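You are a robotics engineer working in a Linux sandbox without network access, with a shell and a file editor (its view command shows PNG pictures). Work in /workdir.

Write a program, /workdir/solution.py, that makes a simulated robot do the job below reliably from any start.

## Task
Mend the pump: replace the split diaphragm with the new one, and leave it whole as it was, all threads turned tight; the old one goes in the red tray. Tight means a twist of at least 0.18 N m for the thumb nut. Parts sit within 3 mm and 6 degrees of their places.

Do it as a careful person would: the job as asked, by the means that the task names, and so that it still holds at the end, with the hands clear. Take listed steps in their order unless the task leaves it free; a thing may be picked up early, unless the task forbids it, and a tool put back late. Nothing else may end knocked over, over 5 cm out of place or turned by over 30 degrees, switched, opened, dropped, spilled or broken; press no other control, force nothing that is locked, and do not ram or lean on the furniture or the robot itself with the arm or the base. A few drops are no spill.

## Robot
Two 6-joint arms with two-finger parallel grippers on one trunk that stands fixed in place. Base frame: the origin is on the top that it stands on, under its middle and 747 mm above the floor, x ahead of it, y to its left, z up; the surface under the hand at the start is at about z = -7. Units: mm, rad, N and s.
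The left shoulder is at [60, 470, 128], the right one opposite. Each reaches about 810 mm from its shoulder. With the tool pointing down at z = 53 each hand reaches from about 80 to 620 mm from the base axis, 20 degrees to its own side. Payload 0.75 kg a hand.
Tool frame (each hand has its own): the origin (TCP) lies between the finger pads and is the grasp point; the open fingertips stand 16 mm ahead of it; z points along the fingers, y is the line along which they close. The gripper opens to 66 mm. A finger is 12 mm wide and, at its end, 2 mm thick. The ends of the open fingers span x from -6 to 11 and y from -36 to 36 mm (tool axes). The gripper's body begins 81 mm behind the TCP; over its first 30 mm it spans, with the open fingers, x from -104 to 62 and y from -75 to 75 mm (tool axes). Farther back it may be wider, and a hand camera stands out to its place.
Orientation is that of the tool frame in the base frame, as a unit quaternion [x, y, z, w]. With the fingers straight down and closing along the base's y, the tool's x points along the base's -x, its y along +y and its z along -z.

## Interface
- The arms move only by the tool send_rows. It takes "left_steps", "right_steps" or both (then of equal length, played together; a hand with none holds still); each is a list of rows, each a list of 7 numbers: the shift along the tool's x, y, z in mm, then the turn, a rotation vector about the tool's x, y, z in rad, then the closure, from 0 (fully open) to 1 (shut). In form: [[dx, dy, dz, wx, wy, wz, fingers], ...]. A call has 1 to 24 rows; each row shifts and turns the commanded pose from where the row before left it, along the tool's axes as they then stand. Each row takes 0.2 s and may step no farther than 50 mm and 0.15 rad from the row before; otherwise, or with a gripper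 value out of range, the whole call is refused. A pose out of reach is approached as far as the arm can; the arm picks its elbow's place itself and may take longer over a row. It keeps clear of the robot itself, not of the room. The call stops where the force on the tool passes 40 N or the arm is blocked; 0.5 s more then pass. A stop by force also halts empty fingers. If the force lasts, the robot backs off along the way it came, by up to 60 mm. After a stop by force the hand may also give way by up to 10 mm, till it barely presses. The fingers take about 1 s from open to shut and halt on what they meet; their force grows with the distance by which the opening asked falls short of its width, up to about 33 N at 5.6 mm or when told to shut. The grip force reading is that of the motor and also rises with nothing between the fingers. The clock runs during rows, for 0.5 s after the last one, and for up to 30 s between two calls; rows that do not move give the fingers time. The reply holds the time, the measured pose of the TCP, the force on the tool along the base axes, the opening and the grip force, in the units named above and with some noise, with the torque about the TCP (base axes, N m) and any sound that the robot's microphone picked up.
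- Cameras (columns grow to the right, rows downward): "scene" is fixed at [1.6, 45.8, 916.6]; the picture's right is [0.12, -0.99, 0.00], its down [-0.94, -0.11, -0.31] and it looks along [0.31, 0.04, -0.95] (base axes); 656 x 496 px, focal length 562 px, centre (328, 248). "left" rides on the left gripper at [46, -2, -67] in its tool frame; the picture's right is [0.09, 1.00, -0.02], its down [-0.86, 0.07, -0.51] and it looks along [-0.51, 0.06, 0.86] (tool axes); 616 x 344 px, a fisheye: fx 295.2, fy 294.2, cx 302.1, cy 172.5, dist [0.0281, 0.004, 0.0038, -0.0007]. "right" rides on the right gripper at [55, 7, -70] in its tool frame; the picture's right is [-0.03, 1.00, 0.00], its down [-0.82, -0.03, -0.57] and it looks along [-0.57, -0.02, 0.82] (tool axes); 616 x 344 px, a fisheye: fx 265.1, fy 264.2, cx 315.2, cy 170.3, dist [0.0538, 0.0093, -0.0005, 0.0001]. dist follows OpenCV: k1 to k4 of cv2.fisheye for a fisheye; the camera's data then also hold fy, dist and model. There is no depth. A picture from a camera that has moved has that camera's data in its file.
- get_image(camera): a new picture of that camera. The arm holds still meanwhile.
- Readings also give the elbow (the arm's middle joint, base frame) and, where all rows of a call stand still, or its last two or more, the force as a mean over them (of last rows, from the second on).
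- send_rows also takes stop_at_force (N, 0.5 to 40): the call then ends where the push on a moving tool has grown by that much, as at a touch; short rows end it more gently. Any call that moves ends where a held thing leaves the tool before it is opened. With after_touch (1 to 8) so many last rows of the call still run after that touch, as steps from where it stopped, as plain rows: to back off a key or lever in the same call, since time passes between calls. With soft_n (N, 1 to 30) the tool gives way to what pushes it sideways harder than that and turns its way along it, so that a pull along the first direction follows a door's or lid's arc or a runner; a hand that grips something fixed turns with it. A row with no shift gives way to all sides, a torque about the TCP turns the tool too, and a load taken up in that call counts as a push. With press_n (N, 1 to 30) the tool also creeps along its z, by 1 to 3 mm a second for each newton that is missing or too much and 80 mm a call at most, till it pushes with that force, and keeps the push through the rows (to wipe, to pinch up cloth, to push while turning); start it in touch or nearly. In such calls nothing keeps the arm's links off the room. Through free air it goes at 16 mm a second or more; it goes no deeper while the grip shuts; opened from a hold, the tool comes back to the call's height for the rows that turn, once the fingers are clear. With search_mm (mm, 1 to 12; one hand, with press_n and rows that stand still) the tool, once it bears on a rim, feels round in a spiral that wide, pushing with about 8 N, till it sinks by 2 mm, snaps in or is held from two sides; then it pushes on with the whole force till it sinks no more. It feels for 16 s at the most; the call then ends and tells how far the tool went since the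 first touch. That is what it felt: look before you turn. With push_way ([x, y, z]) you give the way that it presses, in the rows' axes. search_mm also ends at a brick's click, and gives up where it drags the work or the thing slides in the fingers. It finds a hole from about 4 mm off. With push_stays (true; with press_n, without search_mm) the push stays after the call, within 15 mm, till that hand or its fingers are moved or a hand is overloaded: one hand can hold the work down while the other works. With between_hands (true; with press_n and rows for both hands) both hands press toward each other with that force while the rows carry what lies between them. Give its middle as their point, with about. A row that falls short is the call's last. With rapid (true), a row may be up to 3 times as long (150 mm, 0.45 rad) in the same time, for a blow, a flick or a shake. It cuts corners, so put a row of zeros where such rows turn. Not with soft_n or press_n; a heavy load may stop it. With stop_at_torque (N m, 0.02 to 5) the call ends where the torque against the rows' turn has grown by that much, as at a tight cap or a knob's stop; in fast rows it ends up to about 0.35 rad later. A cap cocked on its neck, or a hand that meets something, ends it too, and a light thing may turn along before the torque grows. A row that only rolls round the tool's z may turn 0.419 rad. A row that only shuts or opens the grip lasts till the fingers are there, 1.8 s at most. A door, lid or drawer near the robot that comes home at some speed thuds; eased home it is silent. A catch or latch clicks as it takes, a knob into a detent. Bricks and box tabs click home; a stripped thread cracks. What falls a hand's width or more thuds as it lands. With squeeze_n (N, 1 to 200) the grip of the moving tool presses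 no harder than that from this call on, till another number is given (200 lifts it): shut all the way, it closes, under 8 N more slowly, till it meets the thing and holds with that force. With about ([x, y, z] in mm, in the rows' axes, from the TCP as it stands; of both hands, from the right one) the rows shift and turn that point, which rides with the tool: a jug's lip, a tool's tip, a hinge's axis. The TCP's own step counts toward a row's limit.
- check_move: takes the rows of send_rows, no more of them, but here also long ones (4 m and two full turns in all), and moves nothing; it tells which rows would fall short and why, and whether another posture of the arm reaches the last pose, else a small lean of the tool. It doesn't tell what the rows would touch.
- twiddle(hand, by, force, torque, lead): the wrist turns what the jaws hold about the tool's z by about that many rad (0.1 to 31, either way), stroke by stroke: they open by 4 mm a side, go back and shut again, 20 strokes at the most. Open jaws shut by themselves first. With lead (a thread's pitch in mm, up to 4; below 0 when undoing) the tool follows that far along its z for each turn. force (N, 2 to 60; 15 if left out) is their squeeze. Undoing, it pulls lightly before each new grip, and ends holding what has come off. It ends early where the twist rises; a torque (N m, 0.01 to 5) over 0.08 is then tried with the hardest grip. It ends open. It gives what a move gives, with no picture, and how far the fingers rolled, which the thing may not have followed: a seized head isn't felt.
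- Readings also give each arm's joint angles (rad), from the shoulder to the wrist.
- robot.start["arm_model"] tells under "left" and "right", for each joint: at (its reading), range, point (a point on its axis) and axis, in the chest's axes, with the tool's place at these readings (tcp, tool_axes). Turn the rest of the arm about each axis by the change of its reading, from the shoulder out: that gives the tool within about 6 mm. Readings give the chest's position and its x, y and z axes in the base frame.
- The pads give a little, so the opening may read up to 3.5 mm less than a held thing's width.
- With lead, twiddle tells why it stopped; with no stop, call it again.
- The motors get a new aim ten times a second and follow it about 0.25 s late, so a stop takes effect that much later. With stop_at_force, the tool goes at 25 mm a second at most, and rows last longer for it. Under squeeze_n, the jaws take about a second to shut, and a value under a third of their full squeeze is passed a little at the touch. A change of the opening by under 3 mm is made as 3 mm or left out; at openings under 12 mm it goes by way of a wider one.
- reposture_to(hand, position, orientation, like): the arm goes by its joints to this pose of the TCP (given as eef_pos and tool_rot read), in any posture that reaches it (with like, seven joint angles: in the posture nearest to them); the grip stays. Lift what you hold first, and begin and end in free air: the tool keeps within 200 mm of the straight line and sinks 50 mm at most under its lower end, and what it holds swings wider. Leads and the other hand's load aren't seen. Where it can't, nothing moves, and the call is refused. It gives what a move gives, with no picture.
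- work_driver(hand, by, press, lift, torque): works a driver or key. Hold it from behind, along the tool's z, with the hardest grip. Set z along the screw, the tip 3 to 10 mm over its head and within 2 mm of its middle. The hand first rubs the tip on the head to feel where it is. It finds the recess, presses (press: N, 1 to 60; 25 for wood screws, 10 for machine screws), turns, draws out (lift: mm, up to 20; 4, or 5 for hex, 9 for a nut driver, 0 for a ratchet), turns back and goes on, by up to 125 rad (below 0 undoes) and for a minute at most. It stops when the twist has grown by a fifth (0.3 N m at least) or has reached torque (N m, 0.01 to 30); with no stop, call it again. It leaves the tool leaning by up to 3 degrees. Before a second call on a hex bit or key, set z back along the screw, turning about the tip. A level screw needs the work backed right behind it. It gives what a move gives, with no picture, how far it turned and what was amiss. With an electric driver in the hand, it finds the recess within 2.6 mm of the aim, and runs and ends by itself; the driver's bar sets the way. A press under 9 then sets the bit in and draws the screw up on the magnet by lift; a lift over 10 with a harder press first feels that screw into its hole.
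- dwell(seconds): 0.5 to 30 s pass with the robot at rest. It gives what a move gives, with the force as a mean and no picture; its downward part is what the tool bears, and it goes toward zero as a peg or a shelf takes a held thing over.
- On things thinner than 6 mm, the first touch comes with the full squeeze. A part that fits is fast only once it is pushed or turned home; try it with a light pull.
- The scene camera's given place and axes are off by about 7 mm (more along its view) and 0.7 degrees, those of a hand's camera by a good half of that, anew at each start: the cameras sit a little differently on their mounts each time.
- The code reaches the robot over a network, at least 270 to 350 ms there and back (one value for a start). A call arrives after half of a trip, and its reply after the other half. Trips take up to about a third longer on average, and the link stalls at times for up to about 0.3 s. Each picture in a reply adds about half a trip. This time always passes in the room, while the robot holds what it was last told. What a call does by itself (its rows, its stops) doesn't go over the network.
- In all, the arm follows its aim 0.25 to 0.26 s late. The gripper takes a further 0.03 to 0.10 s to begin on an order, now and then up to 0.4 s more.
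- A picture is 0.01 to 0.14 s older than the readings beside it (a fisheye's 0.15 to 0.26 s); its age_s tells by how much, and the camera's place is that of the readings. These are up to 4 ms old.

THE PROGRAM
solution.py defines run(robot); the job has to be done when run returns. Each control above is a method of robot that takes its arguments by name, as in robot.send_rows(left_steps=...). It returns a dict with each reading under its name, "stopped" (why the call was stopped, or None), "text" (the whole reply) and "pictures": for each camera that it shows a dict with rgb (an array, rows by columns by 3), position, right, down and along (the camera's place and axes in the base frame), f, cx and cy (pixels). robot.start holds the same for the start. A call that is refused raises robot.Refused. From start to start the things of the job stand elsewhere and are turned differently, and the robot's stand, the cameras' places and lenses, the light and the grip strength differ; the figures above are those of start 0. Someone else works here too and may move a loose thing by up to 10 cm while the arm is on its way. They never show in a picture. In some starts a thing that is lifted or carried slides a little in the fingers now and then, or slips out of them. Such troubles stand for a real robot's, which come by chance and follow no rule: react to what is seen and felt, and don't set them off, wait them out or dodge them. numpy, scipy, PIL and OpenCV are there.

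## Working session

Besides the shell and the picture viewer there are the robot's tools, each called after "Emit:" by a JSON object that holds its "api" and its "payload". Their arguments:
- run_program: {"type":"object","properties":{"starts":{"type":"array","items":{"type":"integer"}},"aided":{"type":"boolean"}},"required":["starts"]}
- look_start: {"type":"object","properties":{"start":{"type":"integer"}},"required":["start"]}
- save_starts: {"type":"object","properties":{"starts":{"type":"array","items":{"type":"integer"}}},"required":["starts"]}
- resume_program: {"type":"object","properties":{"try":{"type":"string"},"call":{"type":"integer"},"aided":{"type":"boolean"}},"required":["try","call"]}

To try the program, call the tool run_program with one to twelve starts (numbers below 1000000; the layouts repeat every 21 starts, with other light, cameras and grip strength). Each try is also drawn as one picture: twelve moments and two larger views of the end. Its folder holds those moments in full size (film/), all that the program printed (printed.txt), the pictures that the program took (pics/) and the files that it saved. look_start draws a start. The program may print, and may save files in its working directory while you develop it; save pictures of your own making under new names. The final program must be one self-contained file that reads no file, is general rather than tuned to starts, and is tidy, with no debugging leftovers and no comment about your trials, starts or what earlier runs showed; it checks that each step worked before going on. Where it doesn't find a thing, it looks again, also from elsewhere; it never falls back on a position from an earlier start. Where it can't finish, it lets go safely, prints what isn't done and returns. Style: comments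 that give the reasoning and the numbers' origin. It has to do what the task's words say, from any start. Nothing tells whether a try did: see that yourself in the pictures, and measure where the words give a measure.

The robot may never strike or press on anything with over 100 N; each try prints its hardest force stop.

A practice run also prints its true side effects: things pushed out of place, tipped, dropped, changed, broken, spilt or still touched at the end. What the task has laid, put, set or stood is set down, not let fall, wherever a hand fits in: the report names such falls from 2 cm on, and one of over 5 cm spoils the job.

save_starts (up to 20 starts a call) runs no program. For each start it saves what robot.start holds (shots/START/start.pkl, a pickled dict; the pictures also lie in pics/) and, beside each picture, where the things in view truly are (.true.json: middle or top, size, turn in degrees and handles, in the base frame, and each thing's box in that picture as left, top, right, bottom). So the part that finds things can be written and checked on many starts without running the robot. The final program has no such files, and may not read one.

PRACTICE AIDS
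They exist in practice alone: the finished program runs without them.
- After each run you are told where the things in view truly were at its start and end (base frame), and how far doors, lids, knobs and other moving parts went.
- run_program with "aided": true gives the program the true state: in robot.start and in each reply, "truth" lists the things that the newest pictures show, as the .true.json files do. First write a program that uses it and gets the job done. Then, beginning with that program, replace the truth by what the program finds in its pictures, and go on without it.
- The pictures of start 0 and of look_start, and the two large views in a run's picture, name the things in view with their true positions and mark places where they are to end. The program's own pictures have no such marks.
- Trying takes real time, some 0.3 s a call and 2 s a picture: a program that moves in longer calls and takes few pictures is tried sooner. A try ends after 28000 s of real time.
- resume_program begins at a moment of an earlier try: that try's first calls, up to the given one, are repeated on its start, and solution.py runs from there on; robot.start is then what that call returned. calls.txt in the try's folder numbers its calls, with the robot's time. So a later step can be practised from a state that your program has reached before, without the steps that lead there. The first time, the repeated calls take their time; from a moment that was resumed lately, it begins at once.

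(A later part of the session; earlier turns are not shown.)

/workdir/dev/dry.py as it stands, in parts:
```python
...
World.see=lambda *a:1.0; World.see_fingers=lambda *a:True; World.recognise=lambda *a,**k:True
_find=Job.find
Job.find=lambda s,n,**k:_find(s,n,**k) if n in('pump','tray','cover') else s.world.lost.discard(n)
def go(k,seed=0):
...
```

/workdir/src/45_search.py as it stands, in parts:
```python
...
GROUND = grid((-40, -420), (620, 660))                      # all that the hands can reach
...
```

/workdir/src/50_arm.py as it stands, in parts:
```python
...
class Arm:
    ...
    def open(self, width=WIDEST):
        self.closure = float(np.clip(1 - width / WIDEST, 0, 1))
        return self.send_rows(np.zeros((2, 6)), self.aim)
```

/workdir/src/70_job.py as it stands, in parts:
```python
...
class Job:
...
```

```bash
cd /workdir && sed -n 330,640p src/70_job.py; cat dev/build.py dev/lib2.py dev/dryall.sh dev/s.sh dev/l.sh
```

```text
        world, gone, unseen = self.world, 0.0, None
        while gone < 2 * np.pi * (THREAD / PITCH + 5):    # five turns to spare
            hand.open(hand.opening_for(name))
            hand.roll(-way * hand.free_roll(-way))
            stroke = hand.free_roll(way)
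            if stroke < 0.7:
                raise Failed(f"there is no room to turn the {name}")
            if unseen is None or unseen > np.pi:
                world.thread(name, world.raised(name) + way * (unseen or 0) / (2 * np.pi) * PITCH, shift=0.3, lift=1.2)
                hand.watch(name)
                world.thread(name, world.raised(name))
                unseen = 0.0
            grasp = at(yaw=heading(inv(hand.grip(name)))) @ self.grasps(name)[0]
            hand.settle(world.pose(name) @ grasp, 1.6)
            log("spin", gone, stroke, world.raised(name))  #DEV
            yield hand.take_hold(name, grasp), stroke
            gone, unseen = gone + stroke, unseen + stroke
        raise Failed(f"the {name} does not get to the end of its thread")

    def unscrew(self, hand, name):
        """Turns a nut off its thread, and a turn more, in which it just spins. Returns the grip."""
        to_go = None
        for grip, stroke in self.strokes(hand, name, 1):
            raised = self.world.raised(name)
            if to_go is None or raised < THREAD - 2:      # higher up, the picture can't tell if it is off
                to_go = 2 * np.pi * ((THREAD - raised) / PITCH + 1)
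            hand.roll(stroke)
            to_go -= stroke
            if to_go < 0:
                return grip

    def tighten(self, hand, name):
        """Runs a nut down and pulls it tight in small steps. Returns the greatest twist."""
        twists, seated = [0.0], False
        for _, stroke in self.strokes(hand, name, -1):
            while stroke > 0.1:
                before = hand.q[5]
                reply = hand.roll(-0.1, speed=0.05) if seated else hand.roll(-stroke, speed=0.24, stop_at_torque=0.08)
                stroke -= max(abs(hand.q[5] - before), 0.1)
                seated = reply["stopped"] or hand.twist > 0.15
                if hand.twist > 0.15:
                    twists.append(hand.twist)
                if max(twists) >= TIGHT or len(twists) > 8:      # by then the fingers are slipping
                    return max(twists)
                if reply["stopped"]:                      # a stop ends the other hand's push too
                    hand.other.press(HOLD_DOWN)

    # ------------------------------------------------------------ taking off and putting on

    def fitter(self, name):
        return self.nearest(self.world.seat(name)[:3, 3])

    def take_off(self, name):
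        if name in self.world.on("pump"):
            if name in HOLDS:
                hand, grasp = self.hold_for(name)
                grip = self.unscrew(hand, name) if name in STUDS else hand.take_hold(name, grasp)
                self.stubborn.add(name)
                hand.lift(name, grip)
                self.end_hold(hand.other)
            else:
                hand = self.fitter(name)
                self.pick(hand, name)
            if name != "old diaphragm":
                hand.set_down(self.parking(name, {hand, self.fitter(name)}))

    def look_inside(self):
        """Only with the cover off does it show which end of the pump is which."""
        world, hand = self.world, self.fitter("lever")
        hand.open()

        def turn_round():
            for name in ("pump", "cover"):
                world.lay(name, world.pose(name) @ at(yaw=np.pi), 2)

        def share(picture, turn):
            memory = world.remember()
            if turn:
                turn_round()
            found = sum(world.see(picture, name) for name in ("pump", "keeper", "lever"))
            world.recall(memory)
            return found

        for picture in hand.views(carry(world.pose("pump"), [0, 0, DECK]), (220, 200, 240)):
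            lead = share(picture, True) - share(picture, False)
            if lead > 0.6:
                turn_round()
                if self.taken_from is not None:
                    self.taken_from = self.taken_from @ at(yaw=np.pi)
            if abs(lead) > 0.6:
                return
        world.lost.add("pump")
        raise Failed("the pump's works are not to be seen")

    def throw_out(self, name="old diaphragm"):
        world = self.world
        self.find("tray")
        places = [world.pose("tray") @ at(x, y, 4) for x in (0, -18, 18) for y in (0, -10, 10)]
        hand = next((hand for hand in self.hands if hand.load), None)
        if hand and hand.choose_place(places) is None:
            hand.set_down(self.parking(name, self.hands))
        if not (hand and hand.load):
            hand = self.nearest(places[0][:3, 3])
            self.fetch(hand, name, places[0])
        hand.other.rest()
        hand.set_down(places, "tray")
        self.find_lost()
        if (abs(inv(world.pose("tray")) @ world.pose(name))[:2, 3] > (45, 35)).any():
            raise Failed(f"the {name} has missed the tray")

    def line_up(self, hand, name, yaw, offset):
        """Brings the load to hover just over its pins, by what the camera shows of both."""
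        world, part = self.world, PARTS[name]
        entry = at(*np.r_[part.seat[:2], part.entry] * world.size + [*offset, 0], yaw)
        for tries in (2, 3, 3, 3):
            q = hand.joints_for(world.pose("pump") @ entry @ inv(hand.grip(name)))
            q = q - HOVER * hand.downward(q)
            holes = carry(hand.grip(name), np.outer(part.holes, [world.size, 0, 0]))
            if tries > 2 and hand.is_at(q, holes, 0.6):
                return
            hand.home_in(q, holes, 0.5, tries)
            picture = hand.look()
            hand.check_load(picture)
            if name != "cover":                           # that hides the pump
                world.recognise(picture, "pump", enough=0.55)

    def insert(self, hand, name):
        """Gets the load started on its pins."""
        world, part = self.world, PARTS[name]
        yaws = ALL_ROUND if part.is_round else np.zeros(1)
        poses = turned(world.seat(name), yaws) @ inv(hand.grip(name))
        rating = hand.rate(poses, hand.opening_for(name), ())
        if name in STUDS:                                 # start where the wrist has most of a turn left
            rating = np.where(rating > -np.inf, -abs(hand.solve(poses)[0] @ hand.rolling - 2.5), rating)
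        else:                                             # the camera sees most looking along the pump
            rating += 2 * np.cos(yaws)
        if rating.max() == -np.inf:
            raise Failed(f"the {hand.side} hand can't bring the {name} to its place")
        yaw = yaws[rating.argmax()]

        def over(height):
            return world.pose("pump") @ at(*np.r_[part.seat[:2], height] * world.size, yaw) @ inv(hand.grip(name))

        if name == "cover":
            self.find("pump", enough=0.55)
        hand.go(hand.within_reach(over(STUD_TOP + MARGIN)))
        if name == "cover":
            hand.check_load(hand.look())
        else:
            hand.watch("pump")
        hand.move(over(part.entry + 8), step=8)
        for offset in PROBES:
            self.line_up(hand, name, yaw, offset)
            log("probe", offset, world.in_pump(name))  #DEV
            hand.sink(world.size * (world.in_pump(name)[2] - part.entry) + 5)
            if name in STUDS and world.in_pump(name)[2] > part.entry - 2.5:
                hand.press(3)                             # turning under a light push, it finds the stud
                hand.roll(-3.0, speed=0.24)
                hand.press(0)
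            log("sunk", world.in_pump(name) - [0, 0, part.entry])  #DEV
            if name in PUSH_FITS or world.in_pump(name)[2] < part.entry - 2.5:
                return over
            hand.sink(-8)
            hand.move(over(part.entry + 8))
            world.loosen("pump", shift=0.4, turn=0.003)
        raise Failed(f"the {name} does not go over its pins")

    def let_go(self, hand, name):
        self.world.loosen("pump", shift=1.5, turn=0.015)
        hand.press(0)
        hand.open(hand.opening_for(name))
        hand.back_off(60)

    def bring(self, name):
        """Fetches a part and starts it on its pins."""
        hand = self.fitter(name)
        hand.other.rest()
        if name == "cover" or name in STUDS:              # these hide their studs, so look beforehand
            hand.open()
            for x in STUDS.values() if name == "cover" else [STUDS[name]]:
                for picture in hand.views(carry(self.world.pose("pump"), [0.7 * x, 0, ROOF]), (140, 140), slant=(0, 0.3)):
                    if self.world.recognise(picture, "pump") and name in STUDS:
                        self.world.see(picture, "pump")
        self.fetch(hand, name, self.world.seat(name))
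        return hand, self.insert(hand, name)

    def slide_on(self, name):
        hand, over = self.bring(name)
        hand.move(over(PARTS[name].seat[2] + 1), step=3, learn=0)
        hand.touch_down(6)
        log("down", self.world.in_pump(name))  #DEV
        if self.world.in_pump(name)[2] > PARTS[name].seat[2] + 2.5:
            raise Failed(f"the {name} does not go all the way down")
        self.world.put(name, "pump", at(*PARTS[name].seat), shift=0.5, turn=0.008)
        self.let_go(hand, name)

    def snap_on(self, name):
        world = self.world

        def pushed_home(hand, forces):
            for force in forces:
                if "snap" not in hand.heard:
                    hand.press(force)
            return "snap" in hand.heard

        hand = self.fitter(name)
        hand.heard = ""
        if name not in world.on("pump"):
            hand, _ = self.bring(name)
            world.put(name, "pump", at(*PARTS[name].seat), shift=0.1)
            pushed_home(hand, (5, 10, 15))
            self.let_go(hand, name)
        if "snap" not in hand.heard:
            # The pads slide before a tight one snaps, so the tips push on its top, astride any stem.
            top, width = (13.5, 0) if name == "keeper" else (10.4, 13)
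            grasps = at(z=top + 10 - PARTS[name].tips) @ self.grasps(name)
            hand.reach_for(name, grasps[hand.rate(world.pose(name) @ grasps, width, [name]).argmax()], width)
            hand.touch_down(12)
            snapped = pushed_home(hand, (10, 18, 24, 29))
            proud = (carry(hand.pose, [0, 0, TIP]) - world.pose(name)[:3, 3])[2] - top * world.size
            hand.back_off(60)
            world.loosen("pump", shift=1.5, turn=0.015)
            if not snapped and proud > 1.5:
                raise Failed(f"the {name} does not snap home")

    def screw_on(self, name):
        world = self.world
        if name not in world.on("pump"):
            hand, _ = self.bring(name)
            world.thread(name, THREAD - 0.5)
            self.let_go(hand, name)
        hand, _ = self.hold_for(name)                     # or the nut would take the light pump round
        twist = self.tighten(hand, name)
        hand.open(hand.opening_for(name))
        hand.back_off()
        world.thread(name, 0.5, shift=0.3, lift=1.5)
        hand.watch(name)
        self.end_hold(hand.other)
        log("tight", twist, world.raised(name))  #DEV
        if twist < FIRM or world.raised(name) > 2:
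            raise Failed(f"the {name} does not come tight")

    # ------------------------------------------------------------ the whole

    def steps(self):
        return [("find the things", self.survey),
                ("get both hands to the pump", self.get_ready),
                *((f"take the {name} off", partial(self.take_off, name)) for name in (*STUDS, "cover")),
                ("look into the pump", self.look_inside),
                *((f"take the {name} out", partial(self.take_off, name)) for name in ("keeper", "lever", "old diaphragm")),
                ("put the old diaphragm in the tray", self.throw_out),
                ("fit the new diaphragm", partial(self.snap_on, "new diaphragm")),
                ("fit the lever", partial(self.slide_on, "lever")),
                ("fit the keeper", partial(self.snap_on, "keeper")),
                ("fit the cover", partial(self.slide_on, "cover")),
                *((f"screw the {name} tight", partial(self.screw_on, name)) for name in STUDS),
                ("put the pump back", self.put_back)]

    def free_hands(self):
        """After a mishap: lets go of what is fast, sets down what is loose, and draws back."""
        for hand in sorted(self.hands, key=lambda hand: hand.pressing):
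            if hand.load:
                hand.draw_clear()
            elif not hand.is_resting:
                if hand.closure == 1 and hand.width > EMPTY:
                    hand.open(hand.width + PLAY)
                hand.back_off(60)
        for hand in sorted(self.hands, key=lambda hand: bool(hand.load)):
            if hand.load:                                 # not just here, in case something lies below
                self.bare &= np.linalg.norm(GROUND - hand.pose[:2, 3], axis=2) > 30
                hand.set_down(self.parking(hand.load, [hand]))

    def attempt(self, step):
        """Does a step, starting it afresh after each mishap. Returns what stopped it, if anything."""
        trouble = None
        for _ in range(5):
            try:
                if trouble:
                    self.free_hands()
                self.find_lost()
                step()
                return None
            except (Failed, self.robot.Refused) as error:
                trouble = error
                log("FAILED", error)  #DEV
        return trouble

    def work(self, steps):
        for i, (title, step) in enumerate(steps):
            log("step", self, title)  #DEV
            trouble = self.attempt(step)
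            if trouble:
                print(f"Could not {title}: {trouble}.")
                print("Not done:", "; ".join(title for title, _ in steps[i:]))
                self.attempt(self.free_hands)
                break
        else:
            print("The pump is mended, both nuts are tight, and the old diaphragm is in the tray.")
        for hand in self.hands:
            self.attempt(hand.rest)


def run(robot):
    job = Job(robot)
    job.work(job.steps())
import sys,glob,re
src=''.join(open(f).read() for f in sorted(glob.glob('/workdir/src/*.py')))
if len(sys.argv)>1:
    src+='\n'+open('/workdir/dev/hooks.py').read()+''.join(open(f).read() if f.endswith('.py') else f+'\n' for f in sys.argv[1:])
else:
    src=''.join(l for l in src.splitlines(True) if '#DEV' not in l).rstrip()+'\n'
compile(src,'solution.py','exec')
open('/workdir/solution.py','w').write(src)
import sys,glob; sys.path.insert(0,'/workdir/dev')
from mont import mont
for f in sorted(glob.glob('/workdir/src/*.py'))+['/workdir/dev/hooks.py']: exec(compile(open(f).read(),f,'exec'))
np.set_printoptions(precision=2,suppress=True,linewidth=200)
SHOW=set()
def log(k,*a):
    if k in SHOW: print('  #',k,*[round(float(x),2) if isinstance(x,(float,np.floating)) else x for x in a if not isinstance(x,Picture)])
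def load(f):
    out=[]; f=open(f,'rb')
    while True:
        try: out.append(pickle.load(f))
        except Exception: return out
def views(run,lo=0,hi=1e9,which='after'):
    d=glob.glob(f'/workdir/runs/{run}*')[0] if not os.path.exists(f'/workdir/runs/{run}') else f'/workdir/runs/{run}'; out={}; p=None
    L=load(d+'/log.pkl'); files=iter(sorted((f for f in glob.glob(d+'/pics/*.png') if not os.path.basename(f).startswith('000_')),key=lambda f:int(os.path.basename(f).split('_')[0]))[-sum(x[0]=='get_image' for x in L):])
    for n,kw,r in L:
        if n=='get_image':
            c=kw['camera']; p=None; file=next(files); assert file.endswith(c+'.png')
            if lo<=r['n']<=hi:
                r['pictures'][c]['rgb']=cv2.imread(file)[...,::-1]
                p=out[r['n']]=Picture(r,c); p.truth=r.get('truth'); p.n=r['n']; p.fits=[]
        elif n=='note' and p is not None:
            for k in ('before','after'):
                if k in kw: setattr(p,k,kw[k])
    for p in out.values():
        p.w=world_from(getattr(p,which,p.before))
        p.joints={k:a.q for k,a in p.w.arms.items()}
    return out
def draw(p,w=None,names=None):
    w=w or p.w; p.fits=[]; N=list(w.things); sc=[w.in_view(p,n) for n in N]
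    for n in names or [n for n in N if n not in('stand','leaflet')]:
        try: e=visible_edges(p,sc,N.index(n),w.hidden_by_arms(p)); p.fits.append(dict(e,sup=np.ones(len(e['uv']))))
        except Exception: pass
    return overlay(p)
def ck(run,i):
    n,i,d,v=pickle.load(open(f'/workdir/runs/{run}/ck_{i}.pkl','rb')); job=Job.__new__(Job); vars(job).update(v); job.world=world_from(d); job.hands=list(job.world.arms.values()); return job
def things(w):
    for n in w.things: T=w.pose(n); print(' ',n,w.things[n].parent,T[:3,3].round(1),np.degrees(heading(T)).round())
cd /workdir/dev; export OMP_NUM_THREADS=1 OPENBLAS_NUM_THREADS=1; (timeout 570 python3 dry.py "list($1)[::2]" $2 > /tmp/d0 2>&1 & timeout 570 python3 dry.py "list($1)[1::2]" $2 > /tmp/d1 2>&1; wait); cat /tmp/d0 /tmp/d1
#!/bin/bash
# summary of a run
for d in /workdir/runs/$1*; do echo "== $d"; grep -E "## |FAILED|# (team|tight|sunk|down)|heard" $d/out.txt | sed -E 's/ F \[.*(\[.heard)/ \1/' | cut -c1-150; done
#!/bin/bash
# log lines lo..hi of a run
awk -v a=$2 -v b=$3 '$1>=a && $1<=b' /workdir/runs/$1/out.txt | grep -vE "${4:-  miss|# gap|settle}" | sed -E 's/ tilt 0 yaw.*//; s/ tilt 0.0//; s/ s [01]\.[0-9]+//; s/ in table //; s/..stops so far.*//' | cut -c1-165
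```

```bash
cd /workdir && cat dev/hooks.py && python3 - <<'E'
s=open('dev/dry.py').read()
s=s.replace("_find=Job.find\n","""_Plan=lib2.Plan
class NoPlan:
    def cluttered(s): return np.zeros(GROUND.shape[:2],bool),np.ones(GROUND.shape[:2],bool)
lib2.Plan=lambda w,p,*a: NoPlan() if p is None else _Plan(w,p,*a)
_find=Job.find
""")
open('dev/dry.py','w').write(s)
E
nproc; bash dev/dryall.sh "range(18)"
```

```text
# ======== development harness
import pickle, os, sys, time, itertools, json
np.set_printoptions(precision=1, suppress=True, linewidth=220)
MAXFAIL=4; STOP=None; RESUME=None
class Logger:
    def __init__(s,robot,n=0):
        s._r=robot; s.Refused=robot.Refused; s.start=robot.start; s._f=open('log.pkl','wb'); s.n=n; s._put('start',{},robot.start); s.truth=robot.start.get('truth'); s.fails=0; s.clock=0
        global LOG,OUT; LOG=s; OUT=open('out.txt','w',buffering=1); os.makedirs('ov',exist_ok=True); s.pic=None
    def _put(s,n,kw,r):
        r=dict(r,n=s.n); r['pictures']={c:dict(p,rgb=None) for c,p in r.get('pictures',{}).items()}
        pickle.dump((n,kw,r),s._f); s._f.flush()
    def note(s,**kw): pickle.dump(('note',kw,{'pictures':{},'n':s.n}),s._f); s._f.flush()
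    def __getattr__(s,n):
        if n.startswith('_'): raise AttributeError(n)
        def f(**kw):
            flush_pic()
            r=getattr(s._r,n)(**kw); s.n+=1; s._put(n,kw,r); s.truth=r.get('truth') or s.truth; s.clock=r.get('clock',s.clock); return r
        return f
def say(*a): print(LOG.n,*a,file=OUT)
def extra(r):
    return [l for l in r['text'].split('\n') if not l.startswith(('clock','left_','right_','chest','left joints allow','right joints allow','stops so far'))]
def world_state(w):
    return dict(x=w.x.copy(),doubt=w.doubt.copy(),where=dict(w.where),lost=set(w.lost),scene_error=w.scene_error.copy(),things={k:(next((n for n,v in globals().items() if v is t.shape),t.shape.solids),t.scaled,t.parent,t.anchor) for k,t in w.things.items()},
      arms={k:{a:b for a,b in vars(v).items() if a not in('robot','world')} for k,v in w.arms.items()})
def world_from(d,robot=None):
    w=World(); w.x,w.doubt,w.where,w.lost,w.scene_error=d['x'].copy(),d['doubt'].copy(),dict(d['where']),set(d['lost']),d['scene_error'].copy()
    for k,(sh,sc,pa,an) in d['things'].items(): w.things[k]=Thing(globals()[sh] if isinstance(sh,str) else Shape(sh),sc,pa,an)
    for k,v in d['arms'].items():
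        a=w.arms[k]=Hand.__new__(Hand); vars(a).update(v); a.robot,a.world=robot,w
    return w
def overlay(p,k=2):
    im=cv2.resize((255*(p.rgb[...,::-1]/255)**0.75).astype(np.uint8),None,fx=k,fy=k,interpolation=cv2.INTER_CUBIC)
    for ed in p.fits:
        for a,s,kn in zip(ed['uv'],ed['sup'],ed['known']): cv2.circle(im,tuple(np.round((a+.5)*k-.5).astype(int)),1,((0,255,0) if kn else (255,255,0)) if s>0.3 else (0,0,255) if kn else (255,0,255),-1)
    return im
def flush_pic():
    p=LOG.pic
    if p is not None:
        cv2.imwrite(f'ov/{p.n:04d}.jpg',overlay(p),[1,88]); LOG.pic=None; LOG.note(after=world_state(WORLD))
KEY={'pump':'air pump','cover':'pump cover','near':'thumb nut','far':'thumb nut','new':'new diaphragm','old':'split diaphragm','tray':'red tray','keeper':'arm keeper','lever':'magnet arm'}
def truth_err(name):
    c=[t for t in (LOG.truth or []) if t['name']==KEY.get(name.split()[0]) and 'centre' in t]
    if not c: return ''
    T=WORLD.pose(name); so=WORLD.things[name].shape.solids; s=WORLD.scale(name)
    m=carry(T,s*np.array([-6 if name=='pump' else ((so[:,1]-so[:,3]).min()+(so[:,1]+so[:,3]).max())/2,0,(so[:,6].max()+(0 if name=='pump' else so[:,5].min()))/2]))
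    t=min(c,key=lambda t:np.linalg.norm(m-t['centre'])); return f"| err {m-t['centre']} tilt {t['tilt']} yaw {t['yaw']}"
class Halt(BaseException): pass
def log(kind,*a):
    if kind=='picture': a[0].fits=[]; a[0].n=LOG.n; LOG.pic=a[0]; LOG.note(before=world_state(WORLD))
    elif kind=='see':
        p,name,share=a; t=''
        if sys._getframe(2).f_code.co_name=='examine':
            del p.fits[:-1]
            if not share>0.7: return
        if name in WORLD.things:
            T=WORLD.pose(name); par=WORLD.things[name].parent; rel=inv(WORLD.pose(par))@T
            t=f"at {T[:3,3]} yaw {np.degrees(heading(T)):.1f} tilt {np.degrees(np.arccos(min(1,T[2,2]))):.1f} in {par} {rel[:3,3]/(WORLD.size if par=='pump' else 1) if par!='table' else ''} s {WORLD.size:.3f} {truth_err(name)}"
        say(f"   see {name} {share:.2f} |u| {np.linalg.norm(p.fits[-1]['u']) if p.fits else 0:.1f}",t)
    elif kind=='call':
        arm,kw,r=a; f=sys._getframe(2); st=[]
        while f and f.f_code.co_name!='attempt': st.append(f.f_code.co_name); f=f.f_back
        say(f"{r['clock']}s {arm.side[0]}",'<'.join([x for x in st if x not in('send','play')][:2]),len(kw[arm.side+'_steps']),arm.pose[:3,3],'F',arm.force,'Mz',arm.twist,'w',arm.width,f'hold {arm.other.force[2]}' if arm.other.pressing else '',r['stopped'] or '',extra(r) or '')
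    elif kind=='move':
        arm,q=a; say('      miss',(arm.chain(arm.q)[0]-arm.chain(q)[0])[:3,3],'dq',1000*(arm.q-q),'bias',1000*arm.bias,'q',np.round(arm.q,2).tolist())
    elif kind=='step':
        job,title=a; i=[t for t,_ in job.steps()].index(title); flush_pic()
        pickle.dump((LOG.n,i,world_state(WORLD),{k:v for k,v in vars(job).items() if k not in('robot','world','hands')}),open(f'ck_{i}.pkl','wb'))
        say('## STEP',i,title,'t',LOG.clock,'cpu %.0f'%time.process_time()); print('step',i,'call',LOG.n,'t',LOG.clock) if 0 else 0
        if STOP==i: raise Halt
    else:
        say('#',kind,*[round(float(x),2) if isinstance(x,(float,np.floating)) else x for x in a])
        if kind=='FAILED':
            print(LOG.n,*a); LOG.fails+=1
            if LOG.fails>=MAXFAIL: raise Halt
def run(robot):
    global WORLD
    if robot.start['clock']>0:
        import glob
        def off(f):
            try: A=pickle.load(open(f,'rb'))[2]['arms']; return round(sum(np.abs(A[s]['read'][:3,3]-robot.start[s+'_eef_pos']).sum() for s in A),1)
            except Exception: return 1e9
        f=min(sorted(glob.glob('/workdir/runs/*/ck_*.pkl'),key=os.path.getmtime)[-1500:],key=off); print('resume',f[14:],off(f))
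        n,i,d,v=pickle.load(open(f,'rb')); robot=Logger(robot,n); job=Job.__new__(Job); vars(job).update(v)
        job.robot,job.world=robot,world_from(d,robot); job.hands=list(job.world.arms.values())
    else: job,i=Job(Logger(robot)),0
    WORLD=job.world
    try: job.work(job.steps()[i:])
    except Halt: print('halted')
    finally: flush_pic(); say('## END t',LOG.clock,'cpu %.0f'%time.process_time())
2
0 [220.  36.] -74 n:l43/2.8^5 f:r13/6.3^8 k:l26@0^5 o:l22@40^8 n:l36/3.1^5 f:r55/3.5^5 531 140 59s
2 [228.  40.] -82 n:l49/3.1^5 f:r43/6.3^8 k:l20@-21^5 o:l25@24^8 n:l68/6.3^8 f:r55/3.7^5 557 140 56s
4 [330.  84.] -82 n:l47/3.1^3 f:r33/6.3^8 k:l23@0^5 o:l22@45^5 n:l68/6.3^5 f:r62/4.1^5 554 141 47s
6 [358.  64.] -82 n:l43/3.4^5 f:r38/6.2^8 k:l28@-0^5 o:l28@43^8 n:l64/6.2^8 f:r48/3.9^5 570 150 51s
8 [336. 320.] -94 MOVE[200. 108.]-160 n:l41/4.1^5 f:r16/6.3^8 k:l24@0^8 o:r18@-31^5 n:l38/4.4^5 f:r26/3.9^5 MOVE[336. 320.]-94 594 161 54s
10 [232. 118.] -98 n:l40/3.6^5 f:r51/3.0^5 k:l33@-0^5 o:l25@41^8 n:l62/6.2^8 f:r50/3.0^5 534 140 49s
12 [282.  46.] -10 n:l40/3.4^3 f:l27/2.6^5 k:l28@-0^8 o:l26@-35^8 n:l32/3.4^3 f:l34/2.1^3 542 144 55s
14 [242. 170.] -14 n:l30/2.0^8 f:l35/5.4^8 k:l30@-0^8 o:l29@44^8 n:l14/6.2^8 f:l29/2.6^5 558 144 42s
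16 [280.  50.] -94 n:l45/3.5^5 f:r36/6.2^8 k:l35@0^5 o:l29@44^8 n:l61/6.3^8 f:r53/3.4^5 549 139 53s
1 [202. 202.] -54 MOVE[212.  84.]-20 n:l49/3.9^5 f:l34/4.7^5 k:l24@-0^8 o:l24@42^8 n:l16/6.2^8 f:l31/4.5^5 MOVE[202. 202.]-54 582 159 57s
3 [272.  74.] -166 n:l38/4.8^5 f:r31/3.9^5 k:l34@0^5 o:l23@-31^8 n:l50/4.8^5 f:r25/3.9^5 532 152 52s
5 [338.  92.] -90 n:l39/2.1^5 f:r53/3.4^5 k:l35@0^5 o:l30@40^5 n:l60/6.2^8 f:r50/3.4^5 541 146 46s
7 [278.  62.] -102 n:l47/3.7^5 f:r54/3.1^5 k:l26@0^8 o:l26@41^8 n:l65/6.3^8 f:r43/3.1^5 553 140 55s
9 [158.  74.] -78 n:l32/2.6^3 f:r30/6.2^8 k:l24@0^5 o:l26@46^8 n:l73/6.2^8 f:r54/3.6^5 552 142 57s
11 [372.  86.] -66 n:l34/2.9^3 f:l29/5.5^8 k:l28@-0^8 o:r26@-33^8 n:l75/6.2^8 f:l24/5.2^8 551 142 46s
13 [222. 114.] -78 n:l43/3.1^5 f:r17/6.3^8 k:l36@0^5 o:r25@-32^8 n:l64/6.3^8 f:r30/3.7^5 546 140 50s
15 [342.  74.] -154 n:l44/4.7^5 f:r26/3.3^5 k:l26@0^5 o:r25@-33^8 n:l64/6.2^8 f:r28/3.3^5 550 141 48s
17 [220.  56.] -74 n:l29/2.6^3 f:r27/6.3^8 k:l23@0^5 o:r26@-34^8 n:l53/6.2^8 f:r30/3.8^5 552 147 54s
```

```bash
cd /workdir && python3 dev/build.py "MAXFAIL=6"
```

```text
(no output)
```

Emit:
{"api": "run_program", "payload": {"starts": [3,4,5,22,8,9], "aided": true}}

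```text
start 3: the program ran to its end; ended at 1488 s after 699 calls; force stops 0; side effects: none; picture: runs/045_start3/film.png
truly, at the start (base frame, mm): air pump middle [290.0, 70.0, 28.0], turned -164.0 degrees; pump cover middle [284.0, 69.0, 28.0], turned -164.0 degrees; new diaphragm middle [310.0, 224.0, 5.0], turned 176.0 degrees; thumb nut middle [346.0, 86.0, 58.0], turned -70.0 degrees; thumb nut middle [223.0, 51.0, 58.0], turned 131.0 degrees; scrap top [299.0, -142.0, -2.0], turned -5.0 degrees; air pump leaflet middle [522.0, -106.0, 127.0], turned -105.0 degrees; red tray middle [299.0, -142.0, 4.0], turned -5.0 degrees; spares board middle [503.0, 204.0, -2.0], turned 46.0 degrees; orange towel middle [509.0, 469.0, 15.0], its own corners [[420.0, 495.0, -5.0], [443.0, 399.0, -5.0], [501.0, 348.0, -3.0], [614.0, 523.0, -5.0]], 23% lying open
truly, at the end (base frame, mm): air pump middle [287.0, 71.0, 28.0], turned -160.0 degrees; pump cover middle [283.0, 70.0, 28.0], turned -160.0 degrees; thumb nut middle [342.0, 91.0, 57.0], turned 137.0 degrees; thumb nut middle [222.0, 47.0, 57.0], turned 71.0 degrees; split diaphragm middle [297.0, -145.0, 8.0], turned 171.0 degrees; scrap top [299.0, -141.0, -2.0], turned -5.0 degrees; teal t-shirt middle [308.0, -492.0, 29.0], its own corners (two of the hem, then the upper outer ends) [[321.0, -555.0, -5.0], [284.0, -497.0, -5.0], [340.0, -390.0, -5.0], [352.0, -476.0, -5.0]], the middle of its top edge [333.0, -480.0, 71.0], 17% lying open; orange towel middle [509.0, 469.0, 15.0], its own corners [[420.0, 495.0, -5.0], [443.0, 399.0, -5.0], [501.0, 348.0, -3.0], [614.0, 523.0, -5.0]], 23% lying open
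344 the old diaphragm does not come up with the fingers
The pump is mended, both nuts are tight, and the old diaphragm is in the tray.

start 4: the program ran to its end; ended at 1530 s after 730 calls; force stops 0; side effects: none; picture: runs/045_start4/film.png
truly, at the start (base frame, mm): air pump middle [333.0, 75.0, 33.0], turned -81.0 degrees; pump cover middle [334.0, 68.0, 34.0], turned -81.0 degrees; new diaphragm middle [366.0, 321.0, 14.0], turned 157.0 degrees; thumb nut middle [323.0, 139.0, 67.0], turned 104.0 degrees; thumb nut middle [345.0, -3.0, 69.0], turned -66.0 degrees; scrap top [386.0, -107.0, -1.0], turned -65.0 degrees; red tray middle [386.0, -107.0, 6.0], turned -65.0 degrees; air pump leaflet middle [522.0, 223.0, 128.0], turned -81.0 degrees; spares board middle [309.0, 310.0, 0.0], turned -64.0 degrees; teal t-shirt middle [446.0, -388.0, 31.0], its own corners (two of the hem, then the upper outer ends) [[482.0, -443.0, -3.0], [426.0, -402.0, -3.0], [437.0, -282.0, -3.0], [480.0, -357.0, -3.0]], the middle of its top edge [464.0, -369.0, 72.0], 17% lying open
truly, at the end (base frame, mm): air pump middle [321.0, 73.0, 33.0], turned -81.0 degrees; pump cover middle [321.0, 66.0, 34.0], turned -81.0 degrees; thumb nut middle [311.0, 138.0, 67.0], turned -10.0 degrees; thumb nut middle [334.0, -4.0, 67.0], turned 116.0 degrees; split diaphragm middle [378.0, -91.0, 11.0], turned -94.0 degrees; scrap top [386.0, -107.0, -1.0], turned -65.0 degrees; orange towel middle [270.0, 577.0, 17.0], its own corners [[177.0, 568.0, -3.0], [235.0, 487.0, -4.0], [308.0, 462.0, -2.0], [346.0, 667.0, -4.0]], 23% lying open; teal t-shirt middle [446.0, -388.0, 31.0], its own corners (two of the hem, then the upper outer ends) [[482.0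, -443.0, -3.0], [426.0, -402.0, -3.0], [437.0, -282.0, -3.0], [480.0, -357.0, -3.0]], the middle of its top edge [464.0, -369.0, 72.0], 17% lying open; spares board middle [307.0, 309.0, 0.0], turned -65.0 degrees
The pump is mended, both nuts are tight, and the old diaphragm is in the tray.

start 5: the program ran to its end; ended at 1536 s after 733 calls; force stops 0; side effects: none; picture: runs/045_start5/film.png
truly, at the start (base frame, mm): air pump middle [341.0, 102.0, 32.0], turned -87.0 degrees; pump cover middle [341.0, 96.0, 32.0], turned -87.0 degrees; new diaphragm middle [243.0, 258.0, 18.0], turned -120.0 degrees; thumb nut middle [338.0, 159.0, 62.0], turned 1.0 degrees; thumb nut middle [345.0, 33.0, 61.0], turned -87.0 degrees; scrap top [310.0, -89.0, 2.0], turned -39.0 degrees; red tray middle [310.0, -89.0, 9.0], turned -39.0 degrees; air pump leaflet middle [547.0, 4.0, 131.0], turned -69.0 degrees; spares board middle [225.0, 289.0, 3.0], turned -95.0 degrees; teal t-shirt middle [487.0, -431.0, 33.0], its own corners (two of the hem, then the upper outer ends) [[523.0, -485.0, 0.0], [467.0, -445.0, 0.0], [477.0, -325.0, 0.0], [521.0, -400.0, -1.0]], the middle of its top edge [505.0, -412.0, 75.0], 17% lying open; orange towel middle [306.0, 533.0, 19.0], its own corners [[213.0, 524.0, -1.0], [271.0, 443.0, -1.0], [344.0, 418.0, 1.0], [382.0, 623.0, -1.0]], 23% lying open
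truly, at the end (base frame, mm): air pump middle [339.0, 100.0, 32.0], turned -87.0 degrees; pump cover middle [339.0, 95.0, 32.0], turned -87.0 degrees; thumb nut middle [336.0, 158.0, 61.0], turned 171.0 degrees; thumb nut middle [342.0, 31.0, 61.0], turned 148.0 degrees; split diaphragm middle [313.0, -89.0, 13.0], turned -118.0 degrees; scrap top [307.0, -88.0, 2.0], turned -39.0 degrees; orange towel middle [306.0, 533.0, 19.0], its own corners [[213.0, 524.0, -1.0], [271.0, 443.0, -1.0], [344.0, 418.0, 1.0], [382.0, 623.0, -1.0]], 23% lying open; teal t-shirt middle [487.0, -431.0, 33.0], its own corners (two of the hem, then the upper outer ends) [[523.0, -485.0, 0.0], [467.0, -445.0, 0.0], [477.0, -325.0, 0.0], [521.0, -400.0, -1.0]], the middle of its top edge [505.0, -412.0, 75.0], 17% lying open; spares board middle [225.0, 289.0, 3.0], turned -95.0 degrees
The pump is mended, both nuts are tight, and the old diaphragm is in the tray.

start 22: the program ran to its end; ended at 958 s after 439 calls; force stops 0; side effects: none; picture: runs/045_start22/film.png
truly, at the start (base frame, mm): air pump middle [193.0, 204.0, 32.0], turned -52.0 degrees; pump cover middle [197.0, 199.0, 33.0], turned -52.0 degrees; new diaphragm middle [204.0, 479.0, 8.0], turned 135.0 degrees; thumb nut middle [156.0, 252.0, 63.0], turned 58.0 degrees; thumb nut middle [238.0, 147.0, 65.0], turned 143.0 degrees; scrap top [213.0, -28.0, 1.0], turned 173.0 degrees; teal t-shirt middle [290.0, -323.0, 32.0], its own corners (two of the hem, then the upper outer ends) [[311.0, -385.0, -2.0], [267.0, -331.0, -2.0], [307.0, -218.0, -2.0], [331.0, -301.0, -2.0]], the middle of its top edge [313.0, -309.0, 74.0], 17% lying open; air pump leaflet middle [472.0, 240.0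, 130.0], turned -103.0 degrees; spares board middle [309.0, 401.0, 1.0], turned -122.0 degrees; orange towel middle [356.0, 656.0, 18.0], its own corners [[263.0, 670.0, -2.0], [300.0, 578.0, -2.0], [364.0, 535.0, 0.0], [452.0, 724.0, -2.0]], 23% lying open; sponge filter leaflet middle [447.0, -890.0, 130.0], turned -93.0 degrees
truly, at the end (base frame, mm): air pump middle [214.0, 87.0, 32.0], turned -19.0 degrees; magnet arm middle [271.0, 251.0, 4.0], turned -59.0 degrees; pump cover middle [-31.0, 141.0, 21.0], turned 62.0 degrees; new diaphragm middle [204.0, 479.0, 8.0], turned 135.0 degrees; arm keeper middle [44.0, 136.0, 4.0], turned -164.0 degrees; thumb nut middle [71.0, 186.0, 3.0], turned 1.0 degrees; thumb nut middle [114.0, -23.0, 3.0], turned 107.0 degrees; split diaphragm middle [215.0, -33.0, 12.0], turned 139.0 degrees; scrap top [213.0, -28.0, 1.0], turned 173.0 degrees; orange towel middle [356.0, 656.0, 18.0], its own corners [[263.0, 670.0, -2.0], [300.0, 578.0, -2.0], [364.0, 535.0, 0.0], [452.0, 724.0, -2.0]], 23% lying open; spares board middle [309.0, 401.0, 1.0], turned -122.0 degrees; teal t-shirt middle [290.0, -323.0, 32.0], its own corners (two of the hem, then the upper outer ends) [[311.0, -385.0, -2.0], [267.0, -331.0, -2.0], [307.0, -218.0, -2.0], [331.0, -301.0, -2.0]], the middle of its top edge [313.0, -309.0, 74.0], 17% lying open; temple leaflet middle [243.0, -878.0, 130.0], turned -93.0 degrees; sponge filter leaflet middle [447.0, -890.0, 130.0], turned -93.0 degrees; air pump leaflet middle [472.0, 240.0, 130.0], turned -103.0 degrees
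397 something is in the way of the left hand
407 something is in the way of the left hand
417 something is in the way of the left hand
427 something is in the way of the left hand
437 something is in the way of the left hand
Could not fit the new diaphragm: something is in the way of the left hand.
Not done: fit the new diaphragm; fit the lever; fit the keeper; fit the cover; screw the near nut tight; screw the far nut tight; put the pump back

start 8: the program ran to its end; ended at 2091 s after 962 calls; force stops 0; side effects: none; picture: runs/045_start8/film.png
truly, at the start (base frame, mm): air pump middle [332.0, 339.0, 25.0], turned -95.0 degrees; pump cover middle [331.0, 333.0, 26.0], turned -95.0 degrees; new diaphragm middle [185.0, 330.0, 11.0], turned -173.0 degrees; thumb nut middle [337.0, 397.0, 55.0], turned -95.0 degrees; thumb nut middle [326.0, 270.0, 56.0], turned -163.0 degrees; scrap top [229.0, 9.0, -4.0], turned 56.0 degrees; teal t-shirt middle [251.0, -331.0, 27.0], its own corners (two of the hem, then the upper outer ends) [[273.0, -392.0, -7.0], [228.0, -339.0, -7.0], [268.0, -226.0, -7.0], [292.0, -309.0, -7.0]], the middle of its top edge [274.0, -316.0, 69.0], 17% lying open; spares board middle [211.0, 354.0, -4.0], turned -90.0 degrees; air pump leaflet middle [467.0, 138.0, 125.0], turned -96.0 degrees; orange towel middle [313.0, 648.0, 13.0], its own corners [[220.0, 662.0, -7.0], [257.0, 570.0, -7.0], [322.0, 527.0, -5.0], [409.0, 717.0, -7.0]], 23% lying open; sponge filter leaflet middle [411.0, -897.0, 125.0], turned -93.0 degrees
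truly, at the end (base frame, mm): air pump middle [331.0, 340.0, 25.0], turned -96.0 degrees; pump cover middle [330.0, 336.0, 26.0], turned -96.0 degrees; thumb nut middle [337.0, 398.0, 55.0], turned 90.0 degrees; thumb nut middle [324.0, 272.0, 55.0], turned 96.0 degrees; split diaphragm middle [221.0, 14.0, 6.0], turned 28.0 degrees; scrap top [229.0, 9.0, -4.0], turned 56.0 degrees; orange towel middle [313.0, 648.0, 13.0], its own corners [[220.0, 662.0, -7.0], [257.0, 570.0, -7.0], [322.0, 527.0, -5.0], [409.0, 717.0, -7.0]], 23% lying open; teal t-shirt middle [251.0, -331.0, 27.0], its own corners (two of the hem, then the upper outer ends) [[273.0, -392.0, -7.0], [228.0, -339.0, -7.0], [268.0, -226.0, -7.0], [292.0, -309.0, -7.0]], the middle of its top edge [274.0, -316.0, 69.0], 17% lying open; spares board middle [211.0, 354.0, -4.0], turned -90.0 degrees; temple leaflet middle [206.0, -886.0, 125.0], turned -93.0 degrees; sponge filter leaflet middle [411.0, -897.0, 125.0], turned -93.0 degrees
291 the far nut does not come up with the fingers
323 the left arm was stopped: stopped in row 8 (left hand): the held thing left the tool; the commanded pose is now the measured one
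347 the left arm was stopped: stopped in row 6 (left hand): the held thing left the tool; the commanded pose is now the measured one
832 the pump is not where it was
856 the pump is not where it was
The pump is mended, both nuts are tight, and the old diaphragm is in the tray.

start 9: the program ran to its end; ended at 1623 s after 764 calls; force stops 0; side effects: none; picture: runs/045_start9/film.png
truly, at the start (base frame, mm): air pump middle [159.0, 75.0, 36.0], turned -80.0 degrees; pump cover middle [160.0, 69.0, 36.0], turned -80.0 degrees; new diaphragm middle [195.0, 264.0, 18.0], turned 99.0 degrees; thumb nut middle [147.0, 140.0, 69.0], turned -80.0 degrees; thumb nut middle [172.0, -2.0, 70.0], turned -153.0 degrees; scrap top [257.0, -109.0, 1.0], turned 35.0 degrees; air pump leaflet middle [468.0, 150.0, 130.0], turned -78.0 degrees; red tray middle [257.0, -109.0, 8.0], turned 35.0 degrees; spares board middle [210.0, 258.0, 2.0], turned -104.0 degrees; orange towel middle [297.0, 515.0, 19.0], its own corners [[204.0, 517.0, -2.0], [252.0, 430.0, -2.0], [322.0, 397.0, 0.0], [383.0, 597.0, -2.0]], 23% lying open; teal t-shirt middle [368.0, -463.0, 32.0], its own corners (two of the hem, then the upper outer ends) [[397.0, -521.0, -1.0], [346.0, -474.0, -1.0], [370.0, -357.0, -1.0], [405.0, -436.0, -2.0]], the middle of its top edge [388.0, -446.0, 74.0], 17% lying open
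truly, at the end (base frame, mm): 
471 the cover slipped out of the fingers
484 the cover is not where it was
554 the cover is nowhere to be seen
624 the cover is nowhere to be seen
695 the cover is nowhere to be seen
Could not fit the cover: the cover is nowhere to be seen.
Not done: fit the cover; screw the near nut tight; screw the far nut tight; put the pump back
764 the cover is nowhere to be seen
halted
```

```bash
cd /workdir; bash dev/l.sh 045_start22 385 400; echo; bash dev/l.sh 045_start9 460 490
```

```text
385 881.7s l open<set_down 2 [206.9 -44.6  27.6] F [-2.6 12.3 -2.3] Mz -0.04 w 21.7   
386 884.0s l move<back_off 7 [202.7 -56.6  71.1] F [-0.6  3.3 -3.7] Mz -0.01 w 21.7   
387    see old diaphragm 1.33 |u| 1.0 at [208.2 -37.6  -3. ] yaw -99.9 | err [-6.8 -4.6 -4.2]
387 ## STEP 10 fit the new diaphragm t 884.0 cpu 72
388 886.1s l open<reach_for 2 [202.7 -56.5  71.1] F [-0.1 -1.  -2. ] Mz -0.03 w 21.7   
389 891.8s l go<reach_for 24 [291.9 394.9 106. ] F [ 7.5 -2.7 -0.7] Mz -0.03 w 21.7   
390 894.9s l go<reach_for 11 [201.9 472.3  85.8] F [-2.6 -0.6  2.9] Mz -0.02 w 21.7   
391    see new diaphragm 1.00 |u| 0.9 at [206.1 474.5  -7.4] yaw -90.0 | err [ 2.1 -4.5 -4.7]
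392 897.2s l move<reach_for 6 [204.7 472.5  49.4] F [-1.4  0.7  5.3] Mz 0.04 w 21.7   ["left hand out of reach, approached as far as the arm can: row 4 (row 4: the a
393    see new diaphragm 0.98 |u| 1.2 at [206.2 474.6  -7.5] yaw -90.0 | err [ 2.2 -4.4 -4.7]
394 899.0s l move<reach_for 7 [205.  472.6  49.4] F [-0.8  0.8  5.4] Mz 0.02 w 21.7   ["left hand out of reach, approached as far as the arm can: row 1 (row 1: the a
397 # FAILED something is in the way of the left hand
398 903.3s l move<back_off 8 [204.  472.9  49.1] F [-1.4  1.   1.8] Mz 0.03 w 21.7   ["left hand out of reach, approached as far as the arm can: row 1 (row 1: the ar
399 904.8s l open<reach_for 2 [204.  472.9  49.1] F [-1.1  1.4  1.4] Mz 0.01 w 21.7   
400 906.5s l go<reach_for 4 [208.3 476.6  96.4] F [-0.2 -0.7 -4.8] Mz -0.01 w 21.7   

460 987.2s l go<reach_for 18 [ 19.8 189.2 120.2] F [-1.7 -8.6  0.4] Mz 0.04 w 65.9   
461    see cover 1.00 |u| 0.4 at [ 24.1 192.1  -1.2] yaw -134.7 | err [-2.9  2.1  1.1]
462 990.1s l move<reach_for 7 [ 22.6 190.   73.5] F [0.2 2.  1.5] Mz 0.06 w 65.9   
463    see cover 0.98 |u| 1.2 at [ 24.2 192.1  -1.1] yaw -134.7 | err [-2.8  2.1  1.2]
464 992.8s l move<reach_for 6 [ 22.9 190.   50.8] F [-0.5  2.2  1.9] Mz 0.08 w 65.9   
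465 994.3s l open<pinch 2 [ 22.9 190.   50.8] F [ 0.  -1.7  3.9] Mz 0.03 w 61.0   
466 996.7s l move<lift 8 [ 23.1 191.8  64.8] F [-0.2  4.1 -6.2] Mz -0.01 w 61.0   
467    see cover 0.20 |u| 2.2 at [ 24.9 193.6  12.8] yaw -134.7 tilt 0.4 in left [ 2.6 -0.  51.9] | err [-3.   1.4 15.1]
467    see cover 0.95 |u| 4.3 at [ 25.1 193.8  -0.3] yaw -134.6 tilt 0.4 in left [ 2.8  0.1 64.9] | err [-2.9  1.6  2. ]
468 999.5s l move<draw_clear 6 [ 23.  193.2  86.5] F [-0.9 -3.1 -2.8] Mz 0.01 w 61.0   
469 1001.4s l go<views 4 [ 61.8 191.3  97.3] F [-0.3  7.6 -3.2] Mz 0.04 w 61.0   
470    see pump 0.76 |u| 1.5 at [156.3  75.4  -1.3] yaw -80.0 | err [-2.9  1.7  0.6]
471 1006.4s l go<insert 20 [132.7  97.  154. ] F [-0.5  0.1 -0.8] Mz 0.01 w 0.0  stopped in row 16 (left hand): the held thing left the tool; the commanded pose is n
471 # FAILED the cover slipped out of the fingers
472 1008.9s l move<back_off 8 [132.3  97.9 215.1] F [ 1.1 -0.1 -2.1] Mz 0.0 w 0.0   
473 1011.0s l open<bring 2 [131.4  97.9 215.1] F [ 0.   2.6 -5. ] Mz -0.02 w 65.9   
474 1012.9s l go<views 5 [136.9 115.  118.9] F [-0.2  0.1  1.8] Mz 0.05 w 65.9   
475    see pump 0.78 |u| 0.3 at [156.3  75.4  -1.3] yaw -80.0 | err [-2.9  1.7  0.6]
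476 1017.2s l go<views 14 [154.7 112.  115.9] F [-0.6  5.2 -1.3] Mz 0.0 w 65.9   
477    see pump 0.90 |u| 0.7 at [156.2  75.4  -1.3] yaw -80.0 | err [-2.9  1.7  0.6]
478 1019.6s l go<views 5 [172.3  17.4 115.3] F [-2.   8.4 -2.1] Mz 0.0 w 65.9   
479    see pump 0.68 |u| 0.9 at [156.2  75.5  -1.3] yaw -80.0 | err [-2.9  1.7  0.6]
479    see pump 0.63 |u| 0.3 at [155.8  76.2  -1.3] yaw -80.2 | err [-3.3  2.5  0.6]
480 1026.5s l go<views 14 [153.2  20.8 117.3] F [ 2.2 -8.6  0. ] Mz 0.04 w 65.9   
481    see pump 0.79 |u| 0.7 at [156.2  75.4  -1.3] yaw -80.0 | err [-2.9  1.7  0.6]
482 1028.4s l open<reach_for 2 [153.2  20.9 117.3] F [ 2.  -8.3  0.7] Mz 0.07 w 65.9   
483 1030.1s l go<reach_for 4 [133.2  97.7 119.7] F [  1.5 -10.3   1.4] Mz 0.01 w 65.9   
484    see cover 0.06 |u| 1.2 at [133.7 100.5  -1.3] yaw -94.4 | err [ 64.7 -93.5 -31.9] tilt 6 yaw -144.0
484    see cover 0.11 |u| 3.9 at [133.7 100.5  -1.3] yaw -94.4 | err [ 64.7 -93.5 -31.9] tilt 6 yaw -144.0
484 # search 0.29 [44.  90.5] -74.35
484    see cover 0.08 |u| 3.0 at [44.  90.5 -1.3] yaw -74.4 | err [ -25.  -103.5  -31.9] tilt 6 yaw -144.0
484 # search 0.28 [ 80.  126.5] -182.35
484    see cover 0.14 |u| 3.5 at [ 80.  126.5  -1.3] yaw 177.6 | err [ 11.  -67.5 -31.9] tilt 6 yaw -144.0
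484 # search 0.24 [ 36.  114.5] -78.35
484    see cover 0.18 |u| 3.3 at [ 36.  114.5  -1.3] yaw -78.4 | err [-33.  -79.5 -31.9] tilt 6 yaw -144.0
484 # FAILED the cover is not where it was
485 1033.9s l move<back_off 8 [133.2  99.1 179.5] F [ 0.  -3.  -1.7] Mz -0.01 w 65.9   
486 1035.7s l go<views 4 [119.8 115.4 145.9] F [ 0.3 -3.8  0. ] Mz 0.01 w 65.9   
487    see cover 0.08 |u| 0.6 at [133.7 100.5  -1.3] yaw -94.4 | err [ 64.7 -93.5 -31.9] tilt 6 yaw -144.0
487    see cover 0.12 |u| 3.8 at [133.7 100.5  -1.3] yaw -94.4 | err [ 64.7 -93.5 -31.9] tilt 6 yaw -144.0
487 # search 0.38 [ 40.  120.5] -78.35
487    see cover 0.23 |u| 3.9 at [ 40.  120.5  -1.3] yaw -78.4 | err [-29.  -73.5 -31.9] tilt 6 yaw -144.0
487 # search 0.29 [ 36.  146.5] -78.35
487    see cover 0.27 |u| 3.7 at [ 36.  146.5  -1.3] yaw -78.4 | err [-33.  -47.5 -31.9] tilt 6 yaw -144.0
487 # search 0.29 [ 72.  144.5] -18.35
487    see cover 0.10 |u| 2.6 at [ 72.  144.5  -1.3] yaw -18.4 | err [  3.  -49.5 -31.9] tilt 6 yaw -144.0
488 1039.2s l go<views 7 [158.5  77.3 193.1] F [-3.4 12.5 -5.7] Mz 0.02 w 65.9   
489    see cover 0.05 |u| 0.4 at [133.7 100.5  -1.3] yaw -94.4 | err [ 64.7 -93.5 -31.9] tilt 6 yaw -144.0
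489    see cover 0.10 |u| 4.2 at [133.7 100.5  -1.3] yaw -94.4 | err [ 64.7 -93.5 -31.9] tilt 6 yaw -144.0
489 # search 0.61 [ 38.  132.5] -90.35
489    see cover 0.45 |u| 2.1 at [ 38.  132.5  -1.3] yaw -90.4 | err [-31.  -61.5 -31.9] tilt 6 yaw -144.0
489 # search 0.47 [ 38.  158.5] -82.35
489    see cover 0.44 |u| 6.2 at [ 38.  158.5  -1.3] yaw -82.4 | err [-31.  -35.5 -31.9] tilt 6 yaw -144.0
489 # search 0.43 [ 56.  114.5] -90.35
489    see cover 0.17 |u| 4.4 at [ 56.  114.5  -1.3] yaw -90.4 | err [-13.  -79.5 -31.9] tilt 6 yaw -144.0
490 1046.2s l go<rest 24 [287.  556.7 221.4] F [8.7 2.4 4.5] Mz -0.06 w 65.9   
```

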